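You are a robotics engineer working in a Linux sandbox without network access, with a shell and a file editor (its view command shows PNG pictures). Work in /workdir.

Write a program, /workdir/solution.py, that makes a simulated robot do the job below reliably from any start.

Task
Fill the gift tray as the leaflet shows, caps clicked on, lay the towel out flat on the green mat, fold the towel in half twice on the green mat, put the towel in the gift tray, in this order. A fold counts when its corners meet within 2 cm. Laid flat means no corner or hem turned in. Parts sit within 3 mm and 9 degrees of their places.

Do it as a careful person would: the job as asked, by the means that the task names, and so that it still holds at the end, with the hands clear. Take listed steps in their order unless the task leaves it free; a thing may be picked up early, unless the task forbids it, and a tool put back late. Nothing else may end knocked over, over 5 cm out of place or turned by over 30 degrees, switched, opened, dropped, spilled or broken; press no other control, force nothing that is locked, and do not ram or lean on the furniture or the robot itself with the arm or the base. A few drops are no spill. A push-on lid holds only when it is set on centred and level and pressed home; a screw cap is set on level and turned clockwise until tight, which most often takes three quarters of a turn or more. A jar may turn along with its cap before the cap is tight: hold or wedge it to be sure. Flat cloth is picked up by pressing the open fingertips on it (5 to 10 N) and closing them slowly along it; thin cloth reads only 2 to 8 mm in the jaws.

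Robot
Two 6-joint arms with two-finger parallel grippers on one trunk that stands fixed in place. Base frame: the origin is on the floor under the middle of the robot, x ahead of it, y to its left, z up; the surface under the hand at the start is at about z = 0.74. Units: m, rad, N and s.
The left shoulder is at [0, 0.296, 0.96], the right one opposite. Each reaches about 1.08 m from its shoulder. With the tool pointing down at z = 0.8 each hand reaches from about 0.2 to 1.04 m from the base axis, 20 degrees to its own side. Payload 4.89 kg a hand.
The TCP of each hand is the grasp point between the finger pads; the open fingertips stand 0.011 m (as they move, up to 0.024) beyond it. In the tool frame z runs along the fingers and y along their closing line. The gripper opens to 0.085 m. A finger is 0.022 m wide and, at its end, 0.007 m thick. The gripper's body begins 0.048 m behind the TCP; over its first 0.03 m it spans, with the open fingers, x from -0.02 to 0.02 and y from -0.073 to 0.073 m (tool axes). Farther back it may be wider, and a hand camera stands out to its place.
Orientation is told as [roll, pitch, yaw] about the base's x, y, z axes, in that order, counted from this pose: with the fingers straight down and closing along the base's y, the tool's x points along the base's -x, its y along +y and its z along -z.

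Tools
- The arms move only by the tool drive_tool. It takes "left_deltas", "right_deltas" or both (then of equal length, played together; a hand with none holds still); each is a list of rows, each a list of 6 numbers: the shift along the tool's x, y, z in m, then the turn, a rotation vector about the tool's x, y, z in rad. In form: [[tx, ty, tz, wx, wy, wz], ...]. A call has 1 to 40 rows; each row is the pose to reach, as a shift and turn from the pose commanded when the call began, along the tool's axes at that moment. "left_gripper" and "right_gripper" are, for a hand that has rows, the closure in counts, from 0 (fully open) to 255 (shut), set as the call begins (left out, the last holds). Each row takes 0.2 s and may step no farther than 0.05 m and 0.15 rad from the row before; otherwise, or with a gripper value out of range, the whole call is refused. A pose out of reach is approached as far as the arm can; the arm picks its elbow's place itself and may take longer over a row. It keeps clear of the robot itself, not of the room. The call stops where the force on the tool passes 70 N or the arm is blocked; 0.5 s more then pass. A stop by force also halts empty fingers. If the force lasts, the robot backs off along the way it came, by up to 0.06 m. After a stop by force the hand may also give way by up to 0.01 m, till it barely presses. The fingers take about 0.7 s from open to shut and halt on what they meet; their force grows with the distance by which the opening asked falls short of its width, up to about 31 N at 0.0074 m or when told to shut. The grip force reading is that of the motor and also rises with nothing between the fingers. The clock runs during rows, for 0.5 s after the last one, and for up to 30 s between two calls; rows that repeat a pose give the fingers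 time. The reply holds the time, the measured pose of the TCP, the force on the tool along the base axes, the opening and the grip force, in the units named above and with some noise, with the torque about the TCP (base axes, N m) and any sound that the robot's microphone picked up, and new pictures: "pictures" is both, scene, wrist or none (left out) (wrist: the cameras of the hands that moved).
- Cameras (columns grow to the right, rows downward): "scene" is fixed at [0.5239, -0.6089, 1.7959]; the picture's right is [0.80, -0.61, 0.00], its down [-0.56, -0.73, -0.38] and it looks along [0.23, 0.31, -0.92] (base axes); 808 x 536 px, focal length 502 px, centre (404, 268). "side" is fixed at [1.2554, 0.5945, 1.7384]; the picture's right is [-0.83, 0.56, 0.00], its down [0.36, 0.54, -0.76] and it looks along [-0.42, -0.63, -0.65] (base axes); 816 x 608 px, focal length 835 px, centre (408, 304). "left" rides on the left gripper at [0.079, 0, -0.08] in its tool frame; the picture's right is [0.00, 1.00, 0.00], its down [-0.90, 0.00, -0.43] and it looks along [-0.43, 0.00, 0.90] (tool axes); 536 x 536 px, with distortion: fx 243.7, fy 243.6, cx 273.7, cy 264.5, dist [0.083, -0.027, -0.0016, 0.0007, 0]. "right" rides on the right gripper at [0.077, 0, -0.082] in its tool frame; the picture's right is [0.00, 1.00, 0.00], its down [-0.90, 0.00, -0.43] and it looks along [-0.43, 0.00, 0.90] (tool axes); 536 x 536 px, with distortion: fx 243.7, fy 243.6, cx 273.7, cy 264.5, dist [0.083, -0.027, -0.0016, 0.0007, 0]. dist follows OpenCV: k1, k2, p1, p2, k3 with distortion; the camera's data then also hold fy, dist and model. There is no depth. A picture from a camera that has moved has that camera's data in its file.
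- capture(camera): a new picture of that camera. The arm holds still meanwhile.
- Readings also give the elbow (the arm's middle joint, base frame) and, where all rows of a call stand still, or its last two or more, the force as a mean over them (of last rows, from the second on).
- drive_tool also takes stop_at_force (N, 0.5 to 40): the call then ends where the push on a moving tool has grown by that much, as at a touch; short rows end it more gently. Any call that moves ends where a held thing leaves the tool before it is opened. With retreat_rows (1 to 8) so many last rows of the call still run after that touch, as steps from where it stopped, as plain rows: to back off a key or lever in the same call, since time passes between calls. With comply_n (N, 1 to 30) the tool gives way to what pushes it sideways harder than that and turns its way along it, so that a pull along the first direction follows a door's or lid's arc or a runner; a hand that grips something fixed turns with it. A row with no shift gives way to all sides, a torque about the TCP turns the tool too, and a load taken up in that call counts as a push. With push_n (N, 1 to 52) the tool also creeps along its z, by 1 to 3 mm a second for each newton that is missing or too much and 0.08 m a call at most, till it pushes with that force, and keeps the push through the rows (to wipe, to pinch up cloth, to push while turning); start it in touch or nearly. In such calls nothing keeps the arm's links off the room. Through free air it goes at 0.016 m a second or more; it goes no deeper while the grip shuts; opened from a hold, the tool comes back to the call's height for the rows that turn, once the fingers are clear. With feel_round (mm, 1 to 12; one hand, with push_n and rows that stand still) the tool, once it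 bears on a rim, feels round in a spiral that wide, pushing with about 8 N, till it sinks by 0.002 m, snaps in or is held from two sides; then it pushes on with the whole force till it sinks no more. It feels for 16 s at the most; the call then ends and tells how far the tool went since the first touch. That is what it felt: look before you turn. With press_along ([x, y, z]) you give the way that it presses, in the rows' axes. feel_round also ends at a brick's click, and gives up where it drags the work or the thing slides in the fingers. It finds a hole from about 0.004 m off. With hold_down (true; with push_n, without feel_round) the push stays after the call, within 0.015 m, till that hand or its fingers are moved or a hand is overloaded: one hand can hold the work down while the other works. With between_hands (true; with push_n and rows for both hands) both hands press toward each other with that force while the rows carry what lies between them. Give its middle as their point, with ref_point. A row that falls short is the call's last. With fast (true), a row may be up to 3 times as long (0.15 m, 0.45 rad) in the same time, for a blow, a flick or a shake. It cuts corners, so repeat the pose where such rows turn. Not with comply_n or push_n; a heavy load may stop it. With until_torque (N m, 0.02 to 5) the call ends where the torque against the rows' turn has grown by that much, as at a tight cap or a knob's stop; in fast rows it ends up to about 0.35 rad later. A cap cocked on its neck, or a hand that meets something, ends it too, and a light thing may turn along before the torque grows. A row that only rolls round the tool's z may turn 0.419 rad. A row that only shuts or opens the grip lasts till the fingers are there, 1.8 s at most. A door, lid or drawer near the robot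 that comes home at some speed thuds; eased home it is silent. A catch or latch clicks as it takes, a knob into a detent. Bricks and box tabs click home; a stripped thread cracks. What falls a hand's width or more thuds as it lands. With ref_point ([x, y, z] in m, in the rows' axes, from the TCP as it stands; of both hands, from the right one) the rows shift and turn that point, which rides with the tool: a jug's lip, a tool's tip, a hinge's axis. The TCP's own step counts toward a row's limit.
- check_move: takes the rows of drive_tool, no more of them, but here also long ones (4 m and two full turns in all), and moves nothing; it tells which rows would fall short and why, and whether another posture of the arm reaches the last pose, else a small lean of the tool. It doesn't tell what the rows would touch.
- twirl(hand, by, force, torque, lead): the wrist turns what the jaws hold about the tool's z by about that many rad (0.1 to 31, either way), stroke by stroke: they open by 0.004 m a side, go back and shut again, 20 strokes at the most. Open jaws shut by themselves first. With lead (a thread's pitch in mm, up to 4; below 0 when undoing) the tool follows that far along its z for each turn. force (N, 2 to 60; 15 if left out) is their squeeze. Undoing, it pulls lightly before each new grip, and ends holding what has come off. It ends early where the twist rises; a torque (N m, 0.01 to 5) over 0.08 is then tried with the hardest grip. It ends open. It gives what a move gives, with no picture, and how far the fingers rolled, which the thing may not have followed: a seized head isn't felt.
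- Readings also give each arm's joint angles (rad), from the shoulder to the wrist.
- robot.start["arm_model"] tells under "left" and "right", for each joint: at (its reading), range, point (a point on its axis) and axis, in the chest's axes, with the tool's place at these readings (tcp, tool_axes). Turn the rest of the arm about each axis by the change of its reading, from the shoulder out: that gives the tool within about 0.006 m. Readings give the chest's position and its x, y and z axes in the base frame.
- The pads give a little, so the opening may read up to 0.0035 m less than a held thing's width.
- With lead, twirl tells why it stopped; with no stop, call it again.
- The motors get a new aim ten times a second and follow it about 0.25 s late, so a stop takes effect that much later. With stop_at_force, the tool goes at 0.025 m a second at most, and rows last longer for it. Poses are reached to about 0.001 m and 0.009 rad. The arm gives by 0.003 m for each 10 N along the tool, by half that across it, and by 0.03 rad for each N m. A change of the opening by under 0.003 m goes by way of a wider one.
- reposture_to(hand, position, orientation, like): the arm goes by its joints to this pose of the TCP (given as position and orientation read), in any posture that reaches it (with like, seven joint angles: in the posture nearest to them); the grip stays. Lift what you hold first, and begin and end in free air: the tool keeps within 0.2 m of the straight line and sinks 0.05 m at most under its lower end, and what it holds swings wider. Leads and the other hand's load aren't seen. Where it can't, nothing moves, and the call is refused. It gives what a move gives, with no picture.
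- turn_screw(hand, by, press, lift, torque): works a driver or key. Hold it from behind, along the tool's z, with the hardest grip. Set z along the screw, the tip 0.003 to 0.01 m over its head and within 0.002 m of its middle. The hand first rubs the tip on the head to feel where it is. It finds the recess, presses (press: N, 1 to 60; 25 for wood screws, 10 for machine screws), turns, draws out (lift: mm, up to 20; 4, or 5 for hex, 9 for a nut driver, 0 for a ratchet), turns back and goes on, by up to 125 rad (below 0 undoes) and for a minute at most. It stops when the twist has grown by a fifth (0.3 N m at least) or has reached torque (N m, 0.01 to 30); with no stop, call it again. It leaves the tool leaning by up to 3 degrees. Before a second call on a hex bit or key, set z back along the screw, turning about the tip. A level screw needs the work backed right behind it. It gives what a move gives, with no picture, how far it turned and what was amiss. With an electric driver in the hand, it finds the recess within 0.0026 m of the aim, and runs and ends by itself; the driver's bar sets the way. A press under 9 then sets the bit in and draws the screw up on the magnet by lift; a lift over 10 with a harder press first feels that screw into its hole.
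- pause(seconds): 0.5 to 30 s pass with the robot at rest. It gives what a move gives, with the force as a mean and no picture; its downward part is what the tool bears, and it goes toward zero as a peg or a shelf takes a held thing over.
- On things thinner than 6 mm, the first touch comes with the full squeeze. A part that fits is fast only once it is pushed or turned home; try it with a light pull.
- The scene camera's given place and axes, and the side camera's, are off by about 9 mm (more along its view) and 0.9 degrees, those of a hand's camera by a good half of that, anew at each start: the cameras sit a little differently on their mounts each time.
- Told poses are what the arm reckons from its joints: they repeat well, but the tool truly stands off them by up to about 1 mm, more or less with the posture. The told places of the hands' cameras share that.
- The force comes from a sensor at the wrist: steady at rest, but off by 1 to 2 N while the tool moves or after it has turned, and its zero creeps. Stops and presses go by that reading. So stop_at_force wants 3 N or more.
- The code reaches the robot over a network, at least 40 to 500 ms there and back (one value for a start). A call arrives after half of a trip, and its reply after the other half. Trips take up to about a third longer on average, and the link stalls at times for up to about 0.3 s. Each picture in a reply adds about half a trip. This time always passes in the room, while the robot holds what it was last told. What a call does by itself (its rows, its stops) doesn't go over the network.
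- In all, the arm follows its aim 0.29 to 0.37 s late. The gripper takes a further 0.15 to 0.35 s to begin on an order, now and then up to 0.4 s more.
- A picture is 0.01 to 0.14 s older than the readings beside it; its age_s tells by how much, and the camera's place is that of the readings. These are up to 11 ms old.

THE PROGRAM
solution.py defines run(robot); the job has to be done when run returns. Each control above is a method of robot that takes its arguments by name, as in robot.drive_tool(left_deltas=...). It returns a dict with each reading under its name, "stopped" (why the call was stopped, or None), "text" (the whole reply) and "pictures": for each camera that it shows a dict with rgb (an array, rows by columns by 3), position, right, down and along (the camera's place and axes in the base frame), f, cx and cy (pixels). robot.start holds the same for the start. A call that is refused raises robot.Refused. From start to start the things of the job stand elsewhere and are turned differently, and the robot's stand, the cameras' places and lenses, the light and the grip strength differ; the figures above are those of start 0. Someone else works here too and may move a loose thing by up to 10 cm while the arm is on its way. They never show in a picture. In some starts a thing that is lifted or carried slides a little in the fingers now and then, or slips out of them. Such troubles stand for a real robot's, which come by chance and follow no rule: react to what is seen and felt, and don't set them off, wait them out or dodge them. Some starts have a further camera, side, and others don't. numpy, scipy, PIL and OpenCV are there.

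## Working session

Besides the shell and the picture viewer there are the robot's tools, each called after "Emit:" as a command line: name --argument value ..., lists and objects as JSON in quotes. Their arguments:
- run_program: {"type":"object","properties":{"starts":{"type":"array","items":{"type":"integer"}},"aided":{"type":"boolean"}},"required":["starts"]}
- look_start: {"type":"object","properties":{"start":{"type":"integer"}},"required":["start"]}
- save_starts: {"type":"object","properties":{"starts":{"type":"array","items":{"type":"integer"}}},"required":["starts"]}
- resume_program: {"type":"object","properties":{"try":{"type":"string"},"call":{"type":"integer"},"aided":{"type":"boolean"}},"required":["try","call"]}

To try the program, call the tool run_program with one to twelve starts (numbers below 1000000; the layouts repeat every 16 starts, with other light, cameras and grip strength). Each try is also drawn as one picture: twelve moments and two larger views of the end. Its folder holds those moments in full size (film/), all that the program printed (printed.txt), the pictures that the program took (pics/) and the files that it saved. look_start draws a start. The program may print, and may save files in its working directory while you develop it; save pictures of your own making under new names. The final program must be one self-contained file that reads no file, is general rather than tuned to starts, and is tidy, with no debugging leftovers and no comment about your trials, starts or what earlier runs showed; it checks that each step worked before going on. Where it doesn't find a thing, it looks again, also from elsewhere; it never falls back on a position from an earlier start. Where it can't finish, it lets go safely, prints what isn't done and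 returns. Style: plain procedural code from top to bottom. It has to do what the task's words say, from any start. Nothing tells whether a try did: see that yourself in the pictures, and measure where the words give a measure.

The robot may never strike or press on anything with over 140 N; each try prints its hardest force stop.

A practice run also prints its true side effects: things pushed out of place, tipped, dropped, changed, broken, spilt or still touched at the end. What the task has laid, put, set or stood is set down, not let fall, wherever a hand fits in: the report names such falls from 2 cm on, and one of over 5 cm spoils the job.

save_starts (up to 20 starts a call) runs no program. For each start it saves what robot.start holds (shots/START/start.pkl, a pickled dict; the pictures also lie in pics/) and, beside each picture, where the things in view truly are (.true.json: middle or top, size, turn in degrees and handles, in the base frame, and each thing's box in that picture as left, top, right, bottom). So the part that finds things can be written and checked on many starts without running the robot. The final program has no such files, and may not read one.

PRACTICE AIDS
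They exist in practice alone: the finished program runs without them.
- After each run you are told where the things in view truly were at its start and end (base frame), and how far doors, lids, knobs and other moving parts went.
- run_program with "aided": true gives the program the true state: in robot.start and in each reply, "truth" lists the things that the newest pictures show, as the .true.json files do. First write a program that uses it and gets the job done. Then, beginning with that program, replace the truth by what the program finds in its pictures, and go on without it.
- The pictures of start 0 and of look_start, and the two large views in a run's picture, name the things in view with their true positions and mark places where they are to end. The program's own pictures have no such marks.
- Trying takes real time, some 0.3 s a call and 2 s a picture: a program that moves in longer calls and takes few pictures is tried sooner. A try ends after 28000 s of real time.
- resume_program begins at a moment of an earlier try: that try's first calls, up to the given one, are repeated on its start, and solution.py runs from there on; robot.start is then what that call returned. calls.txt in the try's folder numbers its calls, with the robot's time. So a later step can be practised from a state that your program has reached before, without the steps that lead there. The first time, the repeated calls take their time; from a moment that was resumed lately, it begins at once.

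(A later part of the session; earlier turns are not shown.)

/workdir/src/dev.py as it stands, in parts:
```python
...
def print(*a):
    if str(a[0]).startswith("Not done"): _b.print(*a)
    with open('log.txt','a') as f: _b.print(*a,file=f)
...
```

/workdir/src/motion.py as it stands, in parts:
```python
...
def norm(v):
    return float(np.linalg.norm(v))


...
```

Emit:
run_program --starts '[0,1,4,5,9,13]' --aided true

```text
start 0: the program ran to its end; ended at 630 s after 164 calls; force stops 0; side effects: none; picture: runs/052_start0/film.png
truly, at the start (base frame, m): cork insert middle [0.847, -0.646, 0.767], turned 107.0 degrees; mist bottle middle [0.756, -0.546, 0.791], turned 159.0 degrees; balm tin middle [0.651, -0.702, 0.756], turned 46.0 degrees; gift case middle [1.01, -0.596, 0.749], turned -92.0 degrees; gift card middle [0.654, -0.639, 0.777], turned -176.0 degrees; mist cap middle [0.584, -0.561, 0.751], turned -78.0 degrees; balm lid middle [0.684, -0.562, 0.757], turned 59.0 degrees; towel middle [0.761, -0.026, 0.76], its own corners [[0.688, -0.082, 0.77], [0.635, -0.018, 0.743], [0.684, -0.01, 0.757], [0.85, -0.112, 0.75]], 28% lying open; green mat top [0.775, -0.04, 0.74], turned 90.0 degrees; gift tray top [0.753, -0.395, 0.746], turned -90.0 degrees; gift tray middle [0.785, -0.395, 0.752], turned -90.0 degrees; gift board middle [0.799, -0.595, 0.75], turned -176.0 degrees
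truly, at the end (base frame, m): cork insert middle [0.921, -0.394, 0.762], turned -90.0 degrees; mist bottle middle [0.757, -0.545, 0.791], turned 159.0 degrees; balm tin middle [0.651, -0.702, 0.756], turned 46.0 degrees; gift case middle [1.01, -0.596, 0.749], turned -92.0 degrees; gift card middle [0.805, -0.36, 0.747], turned 65.0 degrees; mist cap middle [0.584, -0.561, 0.751], turned -78.0 degrees; balm lid middle [0.685, -0.562, 0.757], turned 59.0 degrees; towel middle [0.761, -0.026, 0.76], its own corners [[0.688, -0.082, 0.77], [0.635, -0.018, 0.743], [0.684, -0.01, 0.757], [0.85, -0.112, 0.75]], 28% lying open; green mat top [0.775, -0.04, 0.74], turned 90.0 degrees; gift tray top [0.753, -0.395, 0.746], turned -90.0 degrees; gift board middle [0.8, -0.595, 0.75], turned -176.0 degrees; gift tray middle [0.785, -0.395, 0.752], turned -90.0 degrees; yellow pyjama top middle [0.93, -0.915, 0.768], its own corners (two of the hem, then the upper outer ends) [[0.867, -0.898, 0.742], [0.896, -0.985, 0.742], [0.926, -1.012, 0.741], [0.886, -0.833, 0.741]], the middle of its top edge [1.03, -0.936, 0.742], 20% lying open

start 1: the program ran to its end; ended at 402 s after 109 calls; force stops 0; side effects: none; picture: runs/052_start1/film.png
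truly, at the start (base frame, m): cork insert middle [0.854, -0.766, 0.764], turned 122.0 degrees; mist bottle middle [0.686, -0.744, 0.78], turned -60.0 degrees; balm tin middle [0.899, -0.581, 0.767], turned 97.0 degrees; gift case middle [0.995, -0.568, 0.749], turned -15.0 degrees; gift card middle [0.637, -0.685, 0.777], turned -180.0 degrees; mist cap middle [0.591, -0.591, 0.751], turned -101.0 degrees; balm lid middle [0.83, -0.616, 0.757], turned -142.0 degrees; towel middle [0.741, -0.078, 0.76], its own corners [[0.652, -0.103, 0.772], [0.629, -0.022, 0.743], [0.679, -0.021, 0.751], [0.788, -0.197, 0.755]], 28% lying open; green mat top [0.775, -0.09, 0.74], turned 90.0 degrees; gift tray top [0.753, -0.445, 0.746], turned -90.0 degrees
truly, at the end (base frame, m): cork insert middle [0.923, -0.444, 0.762], turned -90.0 degrees; mist bottle middle [0.686, -0.744, 0.78], turned -60.0 degrees; balm tin middle [0.899, -0.581, 0.767], turned 97.0 degrees; gift case middle [0.995, -0.568, 0.749], turned -15.0 degrees; gift card middle [0.924, -0.368, 0.786], turned -90.0 degrees; mist cap middle [0.591, -0.591, 0.751], turned -101.0 degrees; balm lid middle [0.83, -0.616, 0.757], turned -142.0 degrees; towel middle [0.741, -0.078, 0.76], its own corners [[0.652, -0.103, 0.772], [0.629, -0.022, 0.743], [0.679, -0.021, 0.751], [0.788, -0.197, 0.755]], 28% lying open; green mat top [0.775, -0.09, 0.74], turned 90.0 degrees; gift tray top [0.753, -0.445, 0.746], turned -90.0 degrees

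start 4: the program ran to its end; ended at 336 s after 95 calls; force stops 0; side effects: none; picture: runs/052_start4/film.png
truly, at the start (base frame, m): cork insert middle [0.773, -0.73, 0.756], turned -167.0 degrees; mist bottle middle [1.022, -0.528, 0.78], turned 139.0 degrees; balm tin middle [1.025, -0.635, 0.756], turned 166.0 degrees; gift case middle [0.95, -0.643, 0.76], turned 103.0 degrees; gift card middle [0.687, -0.635, 0.777], turned -180.0 degrees; mist cap middle [0.633, -0.587, 0.753], turned -98.0 degrees; balm lid middle [0.82, -0.616, 0.757], turned 121.0 degrees; towel middle [0.832, 0.036, 0.761], its own corners [[0.734, -0.079, 0.744], [0.711, 0.072, 0.743], [0.769, 0.104, 0.781], [0.9, -0.063, 0.743]], 29% lying open; green mat top [0.825, -0.04, 0.74], turned 90.0 degrees; gift tray top [0.803, -0.395, 0.746], turned -90.0 degrees
truly, at the end (base frame, m): cork insert middle [0.972, -0.393, 0.762], turned -90.0 degrees; mist bottle middle [1.022, -0.528, 0.78], turned 139.0 degrees; balm tin middle [1.025, -0.635, 0.756], turned 166.0 degrees; gift case middle [0.95, -0.643, 0.76], turned 103.0 degrees; gift card middle [0.971, -0.317, 0.786], turned -90.0 degrees; mist cap middle [0.633, -0.587, 0.753], turned -98.0 degrees; balm lid middle [0.82, -0.616, 0.757], turned 121.0 degrees; towel middle [0.832, 0.036, 0.761], its own corners [[0.734, -0.079, 0.744], [0.711, 0.072, 0.743], [0.769, 0.104, 0.781], [0.9, -0.063, 0.743]], 29% lying open; green mat top [0.825, -0.04, 0.74], turned 90.0 degrees; gift tray top [0.803, -0.395, 0.746], turned -90.0 degrees

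start 5: the program ran to its end; ended at 594 s after 167 calls; force stops 0; side effects: none; picture: runs/052_start5/film.png
truly, at the start (base frame, m): cork insert middle [0.9, -0.686, 0.767], turned -180.0 degrees; mist bottle middle [0.725, -0.69, 0.791], turned -33.0 degrees; balm tin middle [0.855, -0.754, 0.756], turned 28.0 degrees; gift case middle [1.038, -0.652, 0.749], turned 125.0 degrees; gift card middle [0.687, -0.685, 0.777], turned -180.0 degrees; mist cap middle [0.772, -0.621, 0.762], turned -159.0 degrees; balm lid middle [0.833, -0.587, 0.757], turned 171.0 degrees; towel middle [0.845, -0.15, 0.761], its own corners [[0.759, -0.184, 0.771], [0.726, -0.11, 0.743], [0.779, -0.092, 0.772], [0.89, -0.255, 0.751]], 27% lying open; green mat top [0.825, -0.09, 0.74], turned 90.0 degrees; gift tray top [0.803, -0.445, 0.746], turned -90.0 degrees
truly, at the end (base frame, m): cork insert middle [1.014, -0.45, 0.762], turned -93.0 degrees; mist bottle middle [0.725, -0.69, 0.791], turned -33.0 degrees; balm tin middle [0.855, -0.754, 0.756], turned 28.0 degrees; gift case middle [1.038, -0.652, 0.749], turned 125.0 degrees; gift card middle [0.789, -0.445, 0.772], turned -91.0 degrees; mist cap middle [0.772, -0.621, 0.762], turned -159.0 degrees; balm lid middle [0.833, -0.587, 0.757], turned 171.0 degrees; towel middle [0.845, -0.15, 0.761], its own corners [[0.759, -0.184, 0.771], [0.726, -0.11, 0.743], [0.779, -0.092, 0.772], [0.89, -0.255, 0.751]], 27% lying open; green mat top [0.825, -0.09, 0.74], turned 90.0 degrees; gift tray top [0.844, -0.441, 0.746], turned -93.0 degrees; gift board middle [0.835, -0.65, 0.75], turned -180.0 degrees; gift tray middle [0.876, -0.442, 0.752], turned -93.0 degrees; gift leaflet middle [1.149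, -0.385, 0.873], turned -90.0 degrees; folded pyjama top middle [1.183, -0.853, 0.782], turned 90.0 degrees; folded pyjama top middle [1.175, -0.854, 0.761], turned 89.0 degrees; yellow pyjama top middle [0.98, -0.966, 0.768], its own corners (two of the hem, then the upper outer ends) [[0.917, -0.948, 0.742], [0.946, -1.035, 0.742], [0.976, -1.062, 0.741], [0.936, -0.883, 0.741]], the middle of its top edge [1.079, -0.986, 0.741], 20% lying open

start 9: the program ran to its end; ended at 627 s after 160 calls; force stops 0; side effects: none; picture: runs/052_start9/film.png
truly, at the start (base frame, m): cork insert middle [0.856, -0.736, 0.762], turned -150.0 degrees; mist bottle middle [0.671, -0.598, 0.791], turned -3.0 degrees; balm tin middle [0.617, -0.568, 0.767], turned 59.0 degrees; gift case middle [0.987, -0.568, 0.749], turned 160.0 degrees; gift card middle [0.637, -0.635, 0.777], turned -180.0 degrees; mist cap middle [0.59, -0.638, 0.753], turned -82.0 degrees; balm lid middle [0.702, -0.754, 0.746], turned 153.0 degrees; towel middle [0.815, -0.017, 0.76], its own corners [[0.709, -0.053, 0.757], [0.699, 0.033, 0.743], [0.747, 0.031, 0.752], [0.891, -0.101, 0.746]], 26% lying open; green mat top [0.775, -0.04, 0.74], turned 90.0 degrees; gift tray top [0.753, -0.395, 0.746], turned -90.0 degrees; gift board middle [0.785, -0.6, 0.75], turned -180.0 degrees
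truly, at the end (base frame, m): cork insert middle [0.923, -0.394, 0.762], turned -90.0 degrees; mist bottle middle [0.669, -0.598, 0.791], turned -3.0 degrees; balm tin middle [0.615, -0.568, 0.767], turned 59.0 degrees; gift case middle [0.987, -0.568, 0.749], turned 160.0 degrees; gift card middle [0.661, -0.635, 0.757], turned 0.0 degrees; mist cap middle [0.59, -0.638, 0.753], turned -82.0 degrees; balm lid middle [0.702, -0.754, 0.746], turned 153.0 degrees; towel middle [0.815, -0.017, 0.76], its own corners [[0.709, -0.053, 0.757], [0.699, 0.033, 0.743], [0.747, 0.031, 0.752], [0.891, -0.101, 0.746]], 26% lying open; green mat top [0.775, -0.04, 0.74], turned 90.0 degrees; gift tray top [0.753, -0.395, 0.746], turned -90.0 degrees; gift board middle [0.782, -0.6, 0.75], turned 180.0 degrees; gift tray middle [0.785, -0.395, 0.752], turned -90.0 degrees

start 13: the program ran to its end; ended at 964 s after 245 calls; force stops 0; side effects: none; picture: runs/052_start13/film.png
truly, at the start (base frame, m): cork insert middle [0.942, -0.686, 0.767], turned 3.0 degrees; mist bottle middle [0.752, -0.677, 0.791], turned -134.0 degrees; balm tin middle [0.804, -0.752, 0.756], turned 9.0 degrees; gift case middle [0.694, -0.602, 0.76], turned -19.0 degrees; gift card middle [0.62, -0.683, 0.777], turned 178.0 degrees; mist cap middle [0.648, -0.77, 0.751], turned -24.0 degrees; balm lid middle [0.781, -0.605, 0.757], turned 81.0 degrees; towel middle [0.787, -0.021, 0.761], its own corners [[0.695, -0.04, 0.772], [0.674, 0.039, 0.743], [0.737, 0.04, 0.749], [0.83, -0.132, 0.749]], 27% lying open; green mat top [0.775, -0.09, 0.74], turned 90.0 degrees; gift tray top [0.753, -0.445, 0.746], turned -90.0 degrees
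truly, at the end (base frame, m): cork insert middle [0.921, -0.445, 0.762], turned -90.0 degrees; mist bottle middle [0.752, -0.677, 0.791], turned -134.0 degrees; balm tin middle [0.804, -0.752, 0.756], turned 9.0 degrees; gift case middle [0.694, -0.602, 0.76], turned -19.0 degrees; gift card middle [0.732, -0.487, 0.747], turned -2.0 degrees; mist cap middle [0.648, -0.77, 0.751], turned -24.0 degrees; balm lid middle [0.781, -0.605, 0.757], turned 81.0 degrees; towel middle [0.787, -0.021, 0.761], its own corners [[0.695, -0.04, 0.772], [0.674, 0.039, 0.743], [0.737, 0.04, 0.749], [0.83, -0.132, 0.749]], 27% lying open; green mat top [0.775, -0.09, 0.74], turned 90.0 degrees; gift tray top [0.753, -0.445, 0.746], turned -90.0 degrees; gift board middle [0.769, -0.654, 0.75], turned 178.0 degrees; gift tray middle [0.785, -0.445, 0.752], turned -90.0 degrees; yellow pyjama top middle [0.93, -0.966, 0.769], its own corners (two of the hem, then the upper outer ends) [[0.867, -0.948, 0.742], [0.896, -1.036, 0.742], [0.926, -1.063, 0.741], [0.887, -0.882, 0.741]], the middle of its top edge [1.034, -0.989, 0.753], 21% lying open; folded pyjama top middle [1.157, -0.911, 0.782], turned 66.0 degrees; folded pyjama top middle [1.15, -0.914, 0.761], turned 64.0 degrees; laundry board middle [1.152, -0.912, 0.745], turned -115.0 degrees
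```

```bash
cd /workdir; for s in 0 5; do echo "#### $s"; sed -n '/===== card/,$p' runs/052_start$s/log.txt | grep -v "^   search\|^   seat\|expected" | cut -c1-190 | head -70; done
```

```text
#### 0
===== card
   locate card true [0.654, -0.639, 0.777] y -176.0 t 0 err [-0.2 -0.4  0.8] yaw 3.8 tilt 1.9 0.2
   locate card true [0.654, -0.639, 0.777] y -176.0 t 0 err [ 0.3 -0.6 -1.5] yaw 3.6 tilt 0.8 0.31
   plan 0.0 0.003 take [ 0.01 -0.   -1.  ] leave [ 0.03  0.   -1.  ]
   hover card true [0.654, -0.639, 0.777] y -176.0 t 0 err [ 0.3 -0.6 -1.5] yaw 3.6 tilt 0.8 0.67
[at card] t=217.2 real=302 stop= | r [0.6542, -0.6397, 0.8049] o=0.0188 F=[0.8, -0.5, 0.0]  
[shut] t=219.5 real=306 stop= | r [0.6539, -0.6397, 0.805] o=0.0025 F=[-1.4, -0.7, 0.0]  
   in hand card true [0.654, -0.639, 0.777] y -176.0 t 0 err [ 0.5 -1.8 -2.1] yaw 3.6 tilt 1.0 0.72
DROPPED card 0.63 0
SLIP dev drop
   fallen card true [0.805, -0.36, 0.747] y 65.0 t 90 err [ 3.1  7.1 14.5] yaw 49.9 tilt 83.3 [0.0, 0.23, 0.0, 0.0]
   fallen card true [0.805, -0.36, 0.747] y 65.0 t 90 err [-145.3 -294.8    5.3] yaw -156.4 tilt 90.0 [0.36, 0.36, 0.12, 0.13]
   locate card true [0.805, -0.36, 0.747] y 65.0 t 90 err [-145.2 -294.9    5.5] yaw -169.4 tilt 90.0 0.3
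SLIP the fingers cannot get at the card
   locate card true [0.805, -0.36, 0.747] y 65.0 t 90 err [-145.2 -295.1    5.2] yaw 172.1 tilt 90.0 0.31
SLIP the fingers cannot get at the card
   fallen card true [0.805, -0.36, 0.747] y 65.0 t 90 err [-145.1 -295.     5.4] yaw 41.6 tilt 90.0 [0.37, 0.37, 0.18, 0.14]
   locate card true [0.805, -0.36, 0.747] y 65.0 t 90 err [-145.1 -295.7    6.6] yaw 98.0 tilt 89.2 0.37
SLIP the fingers cannot get at the card
   locate card true [0.805, -0.36, 0.747] y 65.0 t 90 err [-144.9 -296.8    9.8] yaw 95.5 tilt 89.3 0.38
SLIP the fingers cannot get at the card
   fallen card true [0.805, -0.36, 0.747] y 65.0 t 90 err [-145.2 -295.2    5.4] yaw 43.9 tilt 90.0 [0.38, 0.38, 0.08, 0.16]
   locate card true [0.805, -0.36, 0.747] y 65.0 t 90 err [-145.1 -296.     5.5] yaw 102.5 tilt 88.7 0.36
SLIP the fingers cannot get at the card
   locate card true [0.805, -0.36, 0.747] y 65.0 t 90 err [-145.2 -295.3    5.6] yaw -118.8 tilt 90.0 0.31
SLIP the fingers cannot get at the card
   fallen card true [0.805, -0.36, 0.747] y 65.0 t 90 err [-145.4 -295.     5.8] yaw 172.5 tilt 90.0 [0.34, 0.34, 0.17, 0.14]
   locate card true [0.805, -0.36, 0.747] y 65.0 t 90 err [-145.  -295.3    5.2] yaw 5.7 tilt 90.0 0.32
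SLIP the fingers cannot get at the card
   locate card true [0.805, -0.36, 0.747] y 65.0 t 90 err [-145.1 -295.1    5.3] yaw -24.0 tilt 90.0 0.31
SLIP the fingers cannot get at the card
   fallen card true [0.805, -0.36, 0.747] y 65.0 t 90 err [-145.2 -295.     5.4] yaw 13.6 tilt 90.0 [0.36, 0.36, 0.06, 0.13]
   locate card true [0.805, -0.36, 0.747] y 65.0 t 90 err [-145.1 -296.3    5. ] yaw 98.4 tilt 89.3 0.42
SLIP the fingers cannot get at the card
Traceback (most recent call last):
  File "solution.py", line 1596, in run
    try: fit_part(name)
         ~~~~~~~~^^^^^^
  File "solution.py", line 1511, in fit_part
    raise GiveUp("the %s does not sit in its place" % name)
<run_path>.GiveUp: the card does not sit in its place

#### 5
===== card
   locate card true [0.687, -0.685, 0.777] y -180.0 t 0 err [ 1.6  5.  -0.8] yaw 0.7 tilt 0.0 0.19
   locate card true [0.687, -0.685, 0.777] y -180.0 t 0 err [ 1.2  9.4 -0.9] yaw -0.4 tilt 0.0 0.2
   fallen card true [0.687, -0.685, 0.777] y -180.0 t 0 err [308.3 268.6  27.5] yaw -165.6 tilt 128.6 [0.2, 0.25, 0.15, 0.0]
   fallen card true [0.687, -0.685, 0.777] y -180.0 t 0 err [302.  219.3  31.6] yaw -170.5 tilt 125.8 [0.26, 0.29, 0.22, 0.0]
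   fallen card true [0.687, -0.685, 0.777] y -180.0 t 0 err [ 0.6  0.1 -0.7] yaw -0.7 tilt 0.9 [0.01, 0.01, 0.01, 0.58]
   locate card true [0.687, -0.685, 0.777] y -180.0 t 0 err [ 1.2  0.4 -1.1] yaw 0.3 tilt 0.7 0.33
   plan 1.8 0.003 take [ 0.01 -0.48 -0.88] leave [ 0.47  0.01 -0.88]
   hover card true [0.687, -0.685, 0.777] y -180.0 t 0 err [ 1.2  0.4 -1.1] yaw 0.3 tilt 0.7 0.66
[at card] t=287.2 real=412 stop= | r [0.6873, -0.6774, 0.8058] o=0.0192 F=[-0.2, 0.1, -0.1]  
[shut] t=289.3 real=416 stop= | r [0.6873, -0.6774, 0.806] o=0.0023 F=[0.0, 0.6, -0.5]  
   in hand card true [0.687, -0.685, 0.777] y -180.0 t 1 err [ 1.3 -2.3 -1.9] yaw 0.0 tilt 0.9 0.71
DROPPED card 0.51 0
SLIP dev drop
   fallen card true [0.823, -0.455, 0.747] y 2.0 t 90 err [ 0.5 -0.7  0.1] yaw -90.8 tilt 90.0 [0.47, 0.47, 0.47, 0.0]
   fallen card true [0.823, -0.455, 0.747] y 2.0 t 90 err [-138.2 -228.1   31.7] yaw 0.1 tilt 9.4 [0.21, 0.23, 0.09, 0.25]
   locate card true [0.823, -0.455, 0.747] y 2.0 t 90 err [ 0.7 -0.3 -0.4] yaw -130.6 tilt 90.0 0.63
   stopover [0. 0. 1.]
   plan 5.3 0.044 take [-0.27 -0.42 -0.87] leave [ 0.    0.87 -0.5 ]
   hover card true [0.823, -0.455, 0.747] y 2.0 t 90 err [ 0.7 -0.3 -0.4] yaw -130.6 tilt 90.0 0.71
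[at card] t=391.7 real=544 stop= | r [0.8348, -0.4374, 0.7705] o=0.0601 F=[0.3, 0.3, -0.3]  
[touched] t=393.6 real=548 stop=stopped in row 6 (right hand): the force on the tool changed by as much as was asked; the  | r [0.8349, -0.4375, 0.7681] o=0.0601 F=[-0.8, 0.1, 0.7]  
[shut] t=395.9 real=556 stop= | r [0.835, -0.4372, 0.7708] o=0.0439 F=[-2.4, -0.9, 5.8]  
   in hand card true [0.823, -0.459, 0.747] y -135.0 t 90 err [0.1 3.1 2.4] yaw -110.6 tilt 85.9 0.67
[carried] t=402.2 real=568 stop= | r [0.7965, -0.4679, 0.8028] o=0.0439 F=[2.5, -1.7, 5.3]  
[set down] t=403.7 real=571 stop=stopped in row 4 (right hand): the force on the tool changed by as much as was asked; the  | r [0.7964, -0.4678, 0.7983] o=0.0439 F=[0.1, -0.2, 0.6]  
   locate card true [0.798, -0.445, 0.772] y -91.0 t 0 err [ 0.7 -0.2 -0.7] yaw 89.3 tilt 0.0 0.67
   plan 0.1 0.003 take [ 0.1 -0.  -1. ] leave [ 0.1  0.  -1. ]
   hover card true [0.798, -0.445, 0.772] y -91.0 t 0 err [ 0.7 -0.2 -0.7] yaw 89.3 tilt 0.0 0.61
[at card] t=478.9 real=688 stop= | r [0.797, -0.4447, 0.8002] o=0.0189 F=[0.1, 0.1, 0.2]  
[shut] t=481.0 real=693 stop= | r [0.797, -0.4447, 0.8002] o=0.0023 F=[0.5, -0.3, -0.1]  
   in hand card true [0.798, -0.445, 0.772] y -91.0 t 0 err [ 3.7  0.1 -1.4] yaw 89.6 tilt 1.8 0.57
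[carried] t=486.6 real=707 stop= | r [0.9761, -0.3725, 0.8385] o=0.0023 F=[-2.3, -0.1, 0.2]  
   in hand card true [0.968, -0.373, 0.798] y -90.0 t 0 err [ 3.6  0.1 11.1] yaw -89.7 tilt 4.7 0.59
   slid [ 9.1 -0.2 -1.2] turned [0.6 6.4 0.3]
   anchor insert true [1.013, -0.45, 0.762] y -93.0 t 0 err [-31.3   2.8  -3.5] yaw -92.6 tilt 0.0 0.18
[carried] t=492.0 real=719 stop= | r [0.7969, -0.4448, 0.8124] o=0.0023 F=[0.2, 0.1, -0.8]  
[set down] t=493.2 real=721 stop=stopped in row 2 (right hand): the force on the tool changed by as much as was asked; the  | r [0.7969, -0.4448, 0.8123] o=0.0023 F=[0.2, 0.1, 0.5]  
Traceback (most recent call last):
  File "solution.py", line 1596, in run
    try: fit_part(name)
         ~~~~~~~~^^^^^^
  File "solution.py", line 1493, in fit_part
    views = measure_seat(name)
  File "solution.py", line 1251, in measure_seat
    raise GiveUp("the %s is not to be found" % anchor)
<run_path>.GiveUp: the insert is not to be found
```

```bash
cd /workdir && tail -28 runs/052_start5/log.txt | head -20 | cut -c1-170; for s in 9 13; do echo "#### $s"; sed -n '/===== card/,$p' runs/052_start$s/log.txt | grep -v "^   search\|^   seat\|expected\|hover" | cut -c1-170 | head -64; done
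```

```text
   seat insert true [1.014, -0.45, 0.762] y -93.0 t 0 err [-7.8  1.  -4.3] yaw -92.3 tilt 0.6 0.41
   search tray true [0.876, -0.442, 0.752] y -93.0 t 0 err [-6.2  0.1 -0.1] yaw -2.4 tilt 0.0 [0.66, 0.65, 0.56]
   search board true [0.835, -0.65, 0.75] y -180.0 t 0 err [ 1.4  1.2 -5.4] yaw 0.1 tilt 0.0 [0.65, 0.64, 0.64]
   search bottle true [0.725, -0.69, 0.791] y -33.0 t 0 err [ 1.   0.4 -0.2] yaw -151.4 tilt 0.0 [0.6, 0.6, 0.6]
   search card true [0.789, -0.445, 0.772] y -91.0 t 0 err [0.2 0.4 0.1] yaw 89.0 tilt 0.0 [0.77, 0.49, 0.49, 0.38]
   search case true [1.038, -0.652, 0.749] y 125.0 t 0 err [-0.1  0.8 -0.1] yaw 125.3 tilt 0.0 [0.73, 0.73, 0.66]
   search lid true [0.833, -0.587, 0.757] y 171.0 t 0 err [ 1.2  0.4 -1.4] yaw -2.6 tilt 1.2 [0.63, 0.63, 0.59]
   search cap true [0.772, -0.621, 0.762] y -159.0 t 0 err [0.7 0.4 0.3] yaw -154.8 tilt 0.0 [0.66, 0.68, 0.68]
   search tin true [0.855, -0.754, 0.756] y 28.0 t 0 err [ 1.1  0.7 -0.1] yaw -75.5 tilt 0.0 [0.48, 0.48, 0.48]
   seat insert true [1.014, -0.45, 0.762] y -93.0 t 0 err [-7.7  0.9 -4.3] yaw -92.3 tilt 0.6 0.42
   search tray true [0.876, -0.442, 0.752] y -93.0 t 0 err [-6.3  0.  -0.1] yaw -2.4 tilt 0.0 [0.67, 0.65, 0.55]
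   search board true [0.835, -0.65, 0.75] y -180.0 t 0 err [ 1.4  1.2 -5.3] yaw 0.1 tilt 0.0 [0.62, 0.63, 0.63]
   search bottle true [0.725, -0.69, 0.791] y -33.0 t 0 err [ 0.9  0.5 -0.3] yaw -137.1 tilt 0.0 [0.66, 0.66, 0.66]
   search card true [0.789, -0.445, 0.772] y -91.0 t 0 err [ 0.2  0.2 -0. ] yaw 89.5 tilt 0.0 [0.81, 0.48, 0.46, 0.35]
   search case true [1.038, -0.652, 0.749] y 125.0 t 0 err [-0.1  0.8 -0.1] yaw 125.4 tilt 0.0 [0.73, 0.73, 0.66]
   search lid true [0.833, -0.587, 0.757] y 171.0 t 0 err [ 1.2  0.4 -1.5] yaw 7.0 tilt 0.7 [0.57, 0.61, 0.57]
   search cap true [0.772, -0.621, 0.762] y -159.0 t 0 err [0.6 0.4 0.3] yaw -151.1 tilt 0.0 [0.71, 0.72, 0.72]
   search tin true [0.855, -0.754, 0.756] y 28.0 t 0 err [ 1.2  0.9 -0.2] yaw 45.2 tilt 0.0 [0.5, 0.49, 0.5]
Traceback (most recent call last):
  File "solution.py", line 1596, in run
#### 9
===== card
   locate card true [0.637, -0.635, 0.777] y -180.0 t 0 err [1.3 9.  0.4] yaw 0.2 tilt 0.0 0.16
   locate card true [0.637, -0.635, 0.777] y -180.0 t 0 err [-2.8  0.2 -0.9] yaw -0.1 tilt 0.5 0.43
   plan 0.0 0.003 take [-0.01 -0.01 -1.  ] leave [ 0.02  0.01 -1.  ]
[at card] t=219.2 real=307 stop= | r [0.6341, -0.6348, 0.8041] o=0.0189 F=[0.0, 0.4, 0.1]  
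[shut] t=221.6 real=311 stop= | r [0.6341, -0.6348, 0.8041] o=0.0026 F=[0.0, 0.1, -0.2]  
   in hand card true [0.634, -0.635, 0.777] y 180.0 t 0 err [-0.  -1.  -2.2] yaw -0.2 tilt 0.7 0.73
DROPPED card 0.96 0
SLIP dev drop
   fallen card true [0.661, -0.635, 0.757] y 0.0 t 101 err [-0.5  0.1 -1. ] yaw -179.3 tilt 101.0 [0.57, 0.5, 0.5, 0.26]
   locate card true [0.661, -0.635, 0.757] y 0.0 t 101 err [-0.4  0.1 -0.9] yaw 179.7 tilt 100.8 0.55
SLIP the fingers cannot get at the card
   locate card true [0.661, -0.635, 0.757] y 0.0 t 101 err [-0.4  0.  -1.1] yaw 177.8 tilt 101.0 0.58
SLIP the fingers cannot get at the card
   fallen card true [0.661, -0.635, 0.757] y 0.0 t 101 err [-0.2  0.3 -0.9] yaw 178.9 tilt 78.7 [0.58, 0.54, 0.54, 0.28]
   locate card true [0.661, -0.635, 0.757] y 0.0 t 101 err [-0.3  0.2 -0.9] yaw 179.4 tilt 101.5 0.58
SLIP the fingers cannot get at the card
   locate card true [0.661, -0.635, 0.757] y 0.0 t 101 err [-0.3  0.1 -0.9] yaw 178.0 tilt 101.1 0.56
SLIP the fingers cannot get at the card
   fallen card true [0.661, -0.635, 0.757] y 0.0 t 101 err [-0.3  0.2 -0.9] yaw -1.6 tilt 78.7 [0.54, 0.49, 0.55, 0.28]
   locate card true [0.661, -0.635, 0.757] y 0.0 t 101 err [-0.4  0.  -0.8] yaw -2.4 tilt 101.3 0.55
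SLIP the fingers cannot get at the card
   locate card true [0.661, -0.635, 0.757] y 0.0 t 101 err [-0.5  0.2 -0.7] yaw 0.7 tilt 100.7 0.53
SLIP the fingers cannot get at the card
   fallen card true [0.661, -0.635, 0.757] y 0.0 t 101 err [-0.4  0.  -0.9] yaw -2.1 tilt 78.5 [0.57, 0.59, 0.57, 0.3]
   locate card true [0.661, -0.635, 0.757] y 0.0 t 101 err [-0.2  0.1 -1. ] yaw -4.9 tilt 101.4 0.61
SLIP the fingers cannot get at the card
   locate card true [0.661, -0.635, 0.757] y 0.0 t 101 err [-0.5  0.1 -0.8] yaw -4.8 tilt 100.9 0.55
SLIP the fingers cannot get at the card
   fallen card true [0.661, -0.635, 0.757] y 0.0 t 101 err [-0.3  0.  -0.9] yaw 177.9 tilt 78.7 [0.6, 0.58, 0.49, 0.29]
   locate card true [0.661, -0.635, 0.757] y 0.0 t 101 err [-0.3 -0.1 -0.9] yaw 176.8 tilt 101.3 0.56
SLIP the fingers cannot get at the card
Traceback (most recent call last):
  File "solution.py", line 1596, in run
    try: fit_part(name)
         ~~~~~~~~^^^^^^
  File "solution.py", line 1511, in fit_part
    raise GiveUp("the %s does not sit in its place" % name)
<run_path>.GiveUp: the card does not sit in its place

#### 13
===== card
   locate card true [0.62, -0.683, 0.777] y 178.0 t 0 err [-0.7  0.5 -0.6] yaw -1.6 tilt 0.0 0.27
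   locate card true [0.62, -0.683, 0.777] y 178.0 t 0 err [-0.8  0.5 -0.4] yaw -1.5 tilt 0.0 0.26
   fallen card true [0.62, -0.683, 0.777] y 178.0 t 0 err [341.6  13.2 -17.7] yaw -0.6 tilt 113.0 [0.16, 0.14, 0.16, 0.0]
   fallen card true [0.62, -0.683, 0.777] y 178.0 t 0 err [292.7 294.7  24.7] yaw -90.3 tilt 90.0 [0.28, 0.3, 0.26, 0.0]
   fallen card true [0.62, -0.683, 0.777] y 178.0 t 0 err [291.6 193.4   4.1] yaw 95.9 tilt 90.0 [0.12, 0.28, 0.2, 0.0]
   fallen card true [0.62, -0.683, 0.777] y 178.0 t 0 err [-1.  -0.3  0. ] yaw -2.1 tilt 0.3 [0.06, 0.01, 0.01, 0.49]
   locate card true [0.62, -0.683, 0.777] y 178.0 t 0 err [-0.8  0.6 -0.2] yaw -1.7 tilt 0.5 0.3
   plan 0.0 0.003 take [ 0.01  0.   -1.  ] leave [ 0.02  0.   -1.  ]
[at card] t=325.5 real=459 stop= | r [0.6192, -0.6838, 0.8036] o=0.0192 F=[0.2, -0.5, 0.2]  
[shut] t=328.0 real=462 stop= | r [0.6194, -0.6837, 0.8027] o=0.0024 F=[-0.2, -0.7, -0.1]  
   in hand card true [0.62, -0.683, 0.777] y 178.0 t 1 err [-0.5 -2.  -5. ] yaw -1.6 tilt 1.0 0.69
DROPPED card 0.41 0
SLIP dev drop
   fallen card true [0.751, -0.497, 0.747] y 42.0 t 90 err [-0.6  1.   0.4] yaw 18.7 tilt 90.0 [0.79, 0.73, 0.79, 0.33]
   locate card true [0.751, -0.497, 0.747] y 42.0 t 90 err [-0.5  0.7  0.1] yaw 25.9 tilt 90.0 0.75
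SLIP the fingers cannot get at the card
   locate card true [0.751, -0.497, 0.747] y 42.0 t 90 err [-0.8  1.   0.2] yaw 44.6 tilt 90.0 0.76
SLIP the fingers cannot get at the card
   fallen card true [0.751, -0.497, 0.747] y 42.0 t 90 err [-0.5  1.   0.3] yaw 35.2 tilt 90.0 [0.82, 0.82, 0.82, 0.31]
   locate card true [0.751, -0.497, 0.747] y 42.0 t 90 err [-0.7  0.8  0.1] yaw 56.7 tilt 90.0 0.76
SLIP the fingers cannot get at the card
   locate card true [0.751, -0.497, 0.747] y 42.0 t 90 err [-0.8  0.9  0.2] yaw 52.5 tilt 90.0 0.76
SLIP the fingers cannot get at the card
   fallen card true [0.751, -0.497, 0.747] y 42.0 t 90 err [-0.8  1.1  0.3] yaw 29.3 tilt 90.0 [0.85, 0.85, 0.85, 0.17]
   locate card true [0.751, -0.497, 0.747] y 42.0 t 90 err [-0.9  0.2 -0.1] yaw -129.2 tilt 69.7 0.41
   plan 4.6 0.044 take [-0.25 -0.23 -0.94] leave [-0.    0.77 -0.64]
[at card] t=561.0 real=781 stop= | r [0.7608, -0.4859, 0.7772] o=0.06 F=[-0.7, -0.1, 0.2]  
[touched] t=563.1 real=783 stop= | r [0.7609, -0.4858, 0.7718] o=0.06 F=[0.4, -0.3, 0.0]  
[shut] t=565.9 real=790 stop= | r [0.7614, -0.4861, 0.7743] o=0.0 F=[0.9, 0.3, 4.4]  
[not held] t=565.9 real=790 stop= | r [0.7614, -0.4861, 0.7743] o=0.0 F=[0.9, 0.3, 4.4]  
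SLIP the card is not in the fingers
   locate card true [0.732, -0.487, 0.747] y -2.0 t 90 err [ 9.2 -8.5  0.4] yaw 38.5 tilt 90.0 0.12
   fallen card true [0.732, -0.487, 0.747] y -2.0 t 90 err [-0.9  0.4  0.3] yaw 18.7 tilt 90.0 [0.73, 0.73, 0.63, 0.44]
   locate card true [0.732, -0.487, 0.747] y -2.0 t 90 err [-1.   0.2  0.2] yaw 25.7 tilt 90.0 0.0
   locate card true [0.732, -0.487, 0.747] y -2.0 t 90 err [-0.8  0.2 -0.1] yaw -168.5 tilt 90.0 0.75
SLIP the fingers cannot get at the card
   fallen card true [0.732, -0.487, 0.747] y -2.0 t 90 err [-111.5 -195.3   30. ] yaw -2.6 tilt 2.5 [0.15, 0.17, 0.18, 0.41]
   locate card true [0.732, -0.487, 0.747] y -2.0 t 90 err [-112.9 -195.2   30.4] yaw -2.6 tilt 3.2 0.12
   locate card true [0.732, -0.487, 0.747] y -2.0 t 90 err [-128.  -156.6   29. ] yaw -1.5 tilt 19.7 0.24
   fallen card true [0.732, -0.487, 0.747] y -2.0 t 90 err [-3.5 -1.8  6.5] yaw -75.6 tilt 76.9 [0.31, 0.15, 0.32, 0.0]
   fallen card true [0.732, -0.487, 0.747] y -2.0 t 90 err [ 8.1 -3.6 14.7] yaw 145.6 tilt 103.2 [0.3, 0.29, 0.27, 0.25]
   locate card true [0.732, -0.487, 0.747] y -2.0 t 90 err [ 0.1 -5.4  0.5] yaw -106.4 tilt 96.6 0.4
SLIP the fingers cannot get at the card
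Traceback (most recent call last):
  File "solution.py", line 1596, in run
    try: fit_part(name)
         ~~~~~~~~^^^^^^
  File "solution.py", line 1493, in fit_part
    views = measure_seat(name)
  File "solution.py", line 1251, in measure_seat
    raise GiveUp("the %s is not to be found" % anchor)
<run_path>.GiveUp: the insert is not to be found
```

```bash
cd /workdir && grep -h "slid" runs/05[012]_start*/log.txt | python -c "
import sys,re,numpy as np
for l in sys.stdin:
    v=np.array([float(x) for x in re.findall(r'-?\d+\.\d*',l)])
    if np.linalg.norm(v[:3])>3: print(l.strip())
"; cat t35.py
```

```text
slid [-2.7  0.4 -1.5] turned [ 0.1 -1.1  0.1]
slid [ 0.7 -0.1  3.4] turned [-0.1 -0.8  0. ]
slid [-1.7  0.2  6. ] turned [-0.1 -0.3 -0.2]
slid [-3.4 -1.1  1.8] turned [-0.1 -0.2 -0.2]
slid [  7.7   0.2 -10.2] turned [-0.1 -1.   0. ]
slid [ 4.3 -0.  -4.7] turned [ 0.5 -0.1 -0.6]
slid [ 3.2  0.2 -1.5] turned [ 0.2 -3.5 -0.2]
slid [ 3.  -0.1 -2.1] turned [ 0.  -2.2 -0.1]
slid [-1.   0.5  3.9] turned [-0.  -1.9  0. ]
slid [ 3.2  0.2 -3.3] turned [-0.3  6.4 -0. ]
slid [-7.1  0.6  5.3] turned [0.2 8.8 0.1]
slid [-1.2 -0.2  5. ] turned [ 0.1 -0.6 -0.3]
slid [-2.2 -0.1 -5.3] turned [ 0.2 -2.5 -0.1]
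[slid] t=769.3 real=1732 stop= | l [0.8813, 0.1402, 0.7667] o=0.0351 F=[-1.8, 0.1, 4.9] | r [0.8802, -0.2189, 0.7669] o=0.0356 F=[-2.2, 0.2, 6.5]
[slid] t=793.3 real=1797 stop= | l [0.5937, 0.1331, 0.7663] o=0.0356 F=[2.2, -0.4, 6.0] | r [0.5932, -0.2158, 0.7665] o=0.0356 F=[1.5, 0.7, 4.5]
[slid] t=850.0 real=1935 stop= | l [0.7515, 0.3214, 0.7599] o=0.0807 F=[0.5, -1.9, 4.5] | r [0.4222, -0.5998, 1.0598] o=0.0853 F=[2.2, 2.2, -1.0]
slid [ 2.  -0.1 -2.4] turned [-0.2 -1.3 -0.1]
slid [-1.8  0.2  5.3] turned [-0.1 -1.   0.1]
[slid] t=910.0 real=2389 stop= | l [0.88, 0.0893, 0.7666] o=0.0347 F=[-1.5, 0.2, 4.4] | r [0.8808, -0.2688, 0.7671] o=0.0347 F=[-2.3, -0.4, 6.0]
[slid] t=933.6 real=2432 stop= | l [0.5929, 0.0804, 0.7664] o=0.0354 F=[1.6, 0.2, 4.2] | r [0.5931, -0.2693, 0.7669] o=0.0357 F=[1.2, 0.8, 4.0]
[slid] t=988.6 real=2548 stop= | l [0.7489, 0.273, 0.7591] o=0.0813 F=[-0.2, -2.8, 5.6] | r [0.4194, -0.5999, 1.0584] o=0.0853 F=[-4.4, -1.1, -0.5]
[slid] t=658.0 real=1471 stop= | l [0.88, 0.0876, 0.7665] o=0.0355 F=[-1.1, 0.2, 4.5] | r [0.8791, -0.2679, 0.7668] o=0.0348 F=[-2.2, 0.0, 4.3]
[slid] t=708.6 real=1598 stop= | l [0.5919, 0.0754, 0.7662] o=0.0355 F=[1.7, 0.0, 4.5] | r [0.5918, -0.2636, 0.7668] o=0.0348 F=[1.9, 0.3, 3.3]
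[slid] t=766.8 real=1756 stop= | l [0.7484, 0.2725, 0.7596] o=0.0804 F=[0.8, -1.3, 4.4] | r [0.4216, -0.5991, 1.0598] o=0.0852 F=[-3.0, 7.7, -0.8]
slid [ 5.3 -0.1 -3.5] turned [ 0.6  0.6 -0.1]
slid [ 2.1 -0.9 -3.5] turned [-0.2  1.2 -0.3]
[slid] t=806.6 real=2139 stop= | l [0.8813, 0.0894, 0.7669] o=0.0357 F=[-1.6, 0.0, 5.0] | r [0.8824, -0.2688, 0.766] o=0.0353 F=[-2.0, 0.2, 4.4]
[slid] t=829.8 real=2195 stop= | l [0.5949, 0.0856, 0.7666] o=0.0357 F=[2.0, -0.4, 5.7] | r [0.5926, -0.264, 0.7661] o=0.0353 F=[1.7, -0.4, 4.5]
[slid] t=885.1 real=2326 stop= | l [0.7524, 0.2743, 0.7597] o=0.0806 F=[0.3, -2.2, 5.5] | r [0.4216, -0.5999, 1.0587] o=0.0851 F=[-2.1, 2.8, -1.9]
slid [-2.4  1.   1.5] turned [ 0.3 -1.7  0.3]
slid [ 4.4 -0.7 -5.5] turned [ 0.   1.6 -0.3]
slid [ 2.7 -0.3 -2.8] turned [-0.3  1.3 -0.2]
[slid] t=734.5 real=1847 stop= | l [0.9288, 0.1398, 0.7672] o=0.0356 F=[-1.7, 0.6, 3.6] | r [0.9302, -0.2194, 0.7668] o=0.0356 F=[-2.1, 0.3, 4.3]
[slid] t=758.6 real=1900 stop= | l [0.6445, 0.1347, 0.7669] o=0.0356 F=[1.1, -0.2, 4.1] | r [0.6425, -0.2159, 0.7663] o=0.036 F=[2.3, 0.9, 5.9]
[slid] t=813.9 real=2040 stop= | l [0.8008, 0.3224, 0.7597] o=0.0808 F=[0.4, -2.3, 5.2] | r [0.4196, -0.6001, 1.0574] o=0.0848 F=[-3.3, -4.7, 1.9]
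slid [ 3.9 -0.2 -3.3] turned [-0.2 -3.9  0. ]
slid [-2.5  0.4  2.1] turned [-0.9 -0.1  0.9]
[slid] t=764.1 real=1788 stop= | l [0.8825, 0.0875, 0.768] o=0.0355 F=[-1.7, 0.1, 4.7] | r [0.883, -0.2708, 0.7671] o=0.0352 F=[-1.5, 0.0, 4.5]
[slid] t=791.0 real=1858 stop= | l [0.5933, 0.0783, 0.7675] o=0.0355 F=[1.7, -0.2, 3.9] | r [0.5917, -0.2691, 0.7669] o=0.0349 F=[1.1, -0.3, 4.5]
[slid] t=851.3 real=2003 stop= | l [0.7531, 0.2722, 0.7607] o=0.0803 F=[-0.3, -2.5, 5.5] | r [0.4206, -0.5998, 1.0581] o=0.0851 F=[-0.1, 1.2, -1.7]
slid [ 2.8  0.1 -2.6] turned [-0.1 -2.1 -0. ]
slid [ 5.6 -0.6 -4.4] turned [ 0.9 -0.8  0. ]
slid [ 6.1 -0.3 -4.6] turned [ 1.  -0.3 -0. ]
slid [ 2.6  0.5 -2.7] turned [-0.3 -2.   0.1]
slid [-3.4  0.1  4.9] turned [ 0.1 -0.2  0.1]
[slid] t=800.8 real=1844 stop= | l [0.8796, 0.0899, 0.7672] o=0.0356 F=[-1.7, -0.1, 5.7] | r [0.88, -0.2689, 0.7676] o=0.0352 F=[-1.8, 0.8, 6.1]
[slid] t=823.5 real=1906 stop= | l [0.5926, 0.0826, 0.7671] o=0.0356 F=[2.2, -0.1, 3.8] | r [0.5936, -0.2676, 0.767] o=0.0348 F=[2.1, 0.2, 4.1]
[slid] t=876.7 real=2045 stop= | l [0.7485, 0.2734, 0.7606] o=0.0796 F=[-0.5, -1.5, 4.4] | r [0.4208, -0.5991, 1.0593] o=0.0851 F=[0.2, -2.3, 2.4]
slid [0.1 0.3 5.5] turned [ 0.1  1.9 -0.1]
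[slid] t=693.7 real=1657 stop= | l [0.8799, 0.0944, 0.7697] o=0.0348 F=[-1.5, -0.7, 5.7] | r [0.8777, -0.2744, 0.7671] o=0.0352 F=[-2.0, 0.2, 5.7]
[slid] t=764.0 real=1918 stop= | l [0.8801, 0.0918, 0.7674] o=0.0352 F=[-1.7, -0.3, 5.3] | r [0.881, -0.2691, 0.7665] o=0.0352 F=[-1.8, -0.1, 5.0]
[slid] t=787.4 real=1975 stop= | l [0.5935, 0.0814, 0.7673] o=0.0352 F=[1.6, -0.7, 4.8] | r [0.593, -0.2703, 0.7665] o=0.0356 F=[2.2, 0.8, 3.9]
[slid] t=843.8 real=2124 stop= | l [0.7515, 0.274, 0.7601] o=0.0808 F=[-0.5, -2.1, 5.2] | r [0.4193, -0.5982, 1.0598] o=0.0853 F=[-1.0, 0.3, -0.2]
slid [ 3.8 -0.1 -1.5] turned [ 0.5  2.4 -0.1]
slid [ 1.6 -0.1 -2.9] turned [-0.7  5.6  0.2]
[slid] t=863.2 real=1773 stop= | l [0.9266, 0.1134, 0.767] o=0.0348 F=[-1.9, 0.7, 4.9] | r [0.9297, -0.1929, 0.767] o=0.0355 F=[-1.7, 0.5, 4.1]
[slid] t=942.4 real=2029 stop= | l [0.9266, 0.1252, 0.7669] o=0.0355 F=[-1.6, -1.0, 4.2] | r [0.9285, -0.2005, 0.7666] o=0.0353 F=[-2.0, 0.5, 6.5]
[slid] t=1074.3 real=2454 stop= | l [0.927, 0.139, 0.7672] o=0.0348 F=[-2.1, -0.4, 3.3] | r [0.9296, -0.2164, 0.7669] o=0.0355 F=[-2.0, 0.0, 5.0]
[slid] t=1099.2 real=2503 stop= | l [0.6426, 0.1333, 0.7671] o=0.0348 F=[0.8, -0.6, 3.4] | r [0.6426, -0.215, 0.7666] o=0.036 F=[1.7, 0.5, 3.9]
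[slid] t=1156.2 real=2627 stop= | l [0.7991, 0.3232, 0.7599] o=0.0792 F=[0.2, -2.1, 5.9] | r [0.4223, -0.6012, 1.0576] o=0.0852 F=[-3.9, -4.6, 0.9]
slid [-2.7 -0.3  2.5] turned [0.3 1.1 0.5]
slid [ 1.1  0.2 -3.5] turned [-0.4 -1.4 -0.4]
[slid] t=910.0 real=2466 stop= | l [0.8824, 0.088, 0.7667] o=0.0357 F=[-1.9, 0.3, 4.7] | r [0.8792, -0.2664, 0.767] o=0.0352 F=[-1.5, -0.1, 6.3]
[slid] t=935.7 real=2528 stop= | l [0.5928, 0.0868, 0.7665] o=0.0357 F=[1.9, -0.6, 4.2] | r [0.5936, -0.2647, 0.7666] o=0.0357 F=[1.9, 0.3, 6.0]
[slid] t=992.1 real=2657 stop= | l [0.751, 0.2723, 0.7597] o=0.0805 F=[-0.3, -2.3, 4.8] | r [0.4219, -0.5995, 1.0601] o=0.0851 F=[1.9, 0.0, 0.0]
slid [ 1.1 -0.6  5.4] turned [-0.3  0.5  0.2]
slid [ 9.1 -0.2 -1.2] turned [0.6 6.4 0.3]
from vis import *
ims=[]
for q in sys.argv[1:]:
    s,k=q.split(':'); f=files(f'{s[:3]}_start{s[4:]}/k{k}_*.pkl')[0]; name=f.split('_')[-1][:-4]
    vs,T=pk(f)[:2]; t=T[LONG[name]]; print(f[-35:],t['centre'],t['tilt'],t['yaw'])
    for v in (vs*2)[:4]:
        c=project(v,np.array(t['centre'])).round().astype(int); im=np.pad(v['rgb'],((180,180),(180,180),(0,0)))[c[1]+120:c[1]+240,c[0]+120:c[0]+240]
        ims.append(cv2.resize(im[...,::-1],(150,150),interpolation=cv2.INTER_CUBIC))
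while len(ims)%8: ims.append(ims[0]*0)
cv2.imwrite('v/crop.png',np.vstack([np.hstack(ims[i:i+8]) for i in range(0,len(ims),8)]))
```

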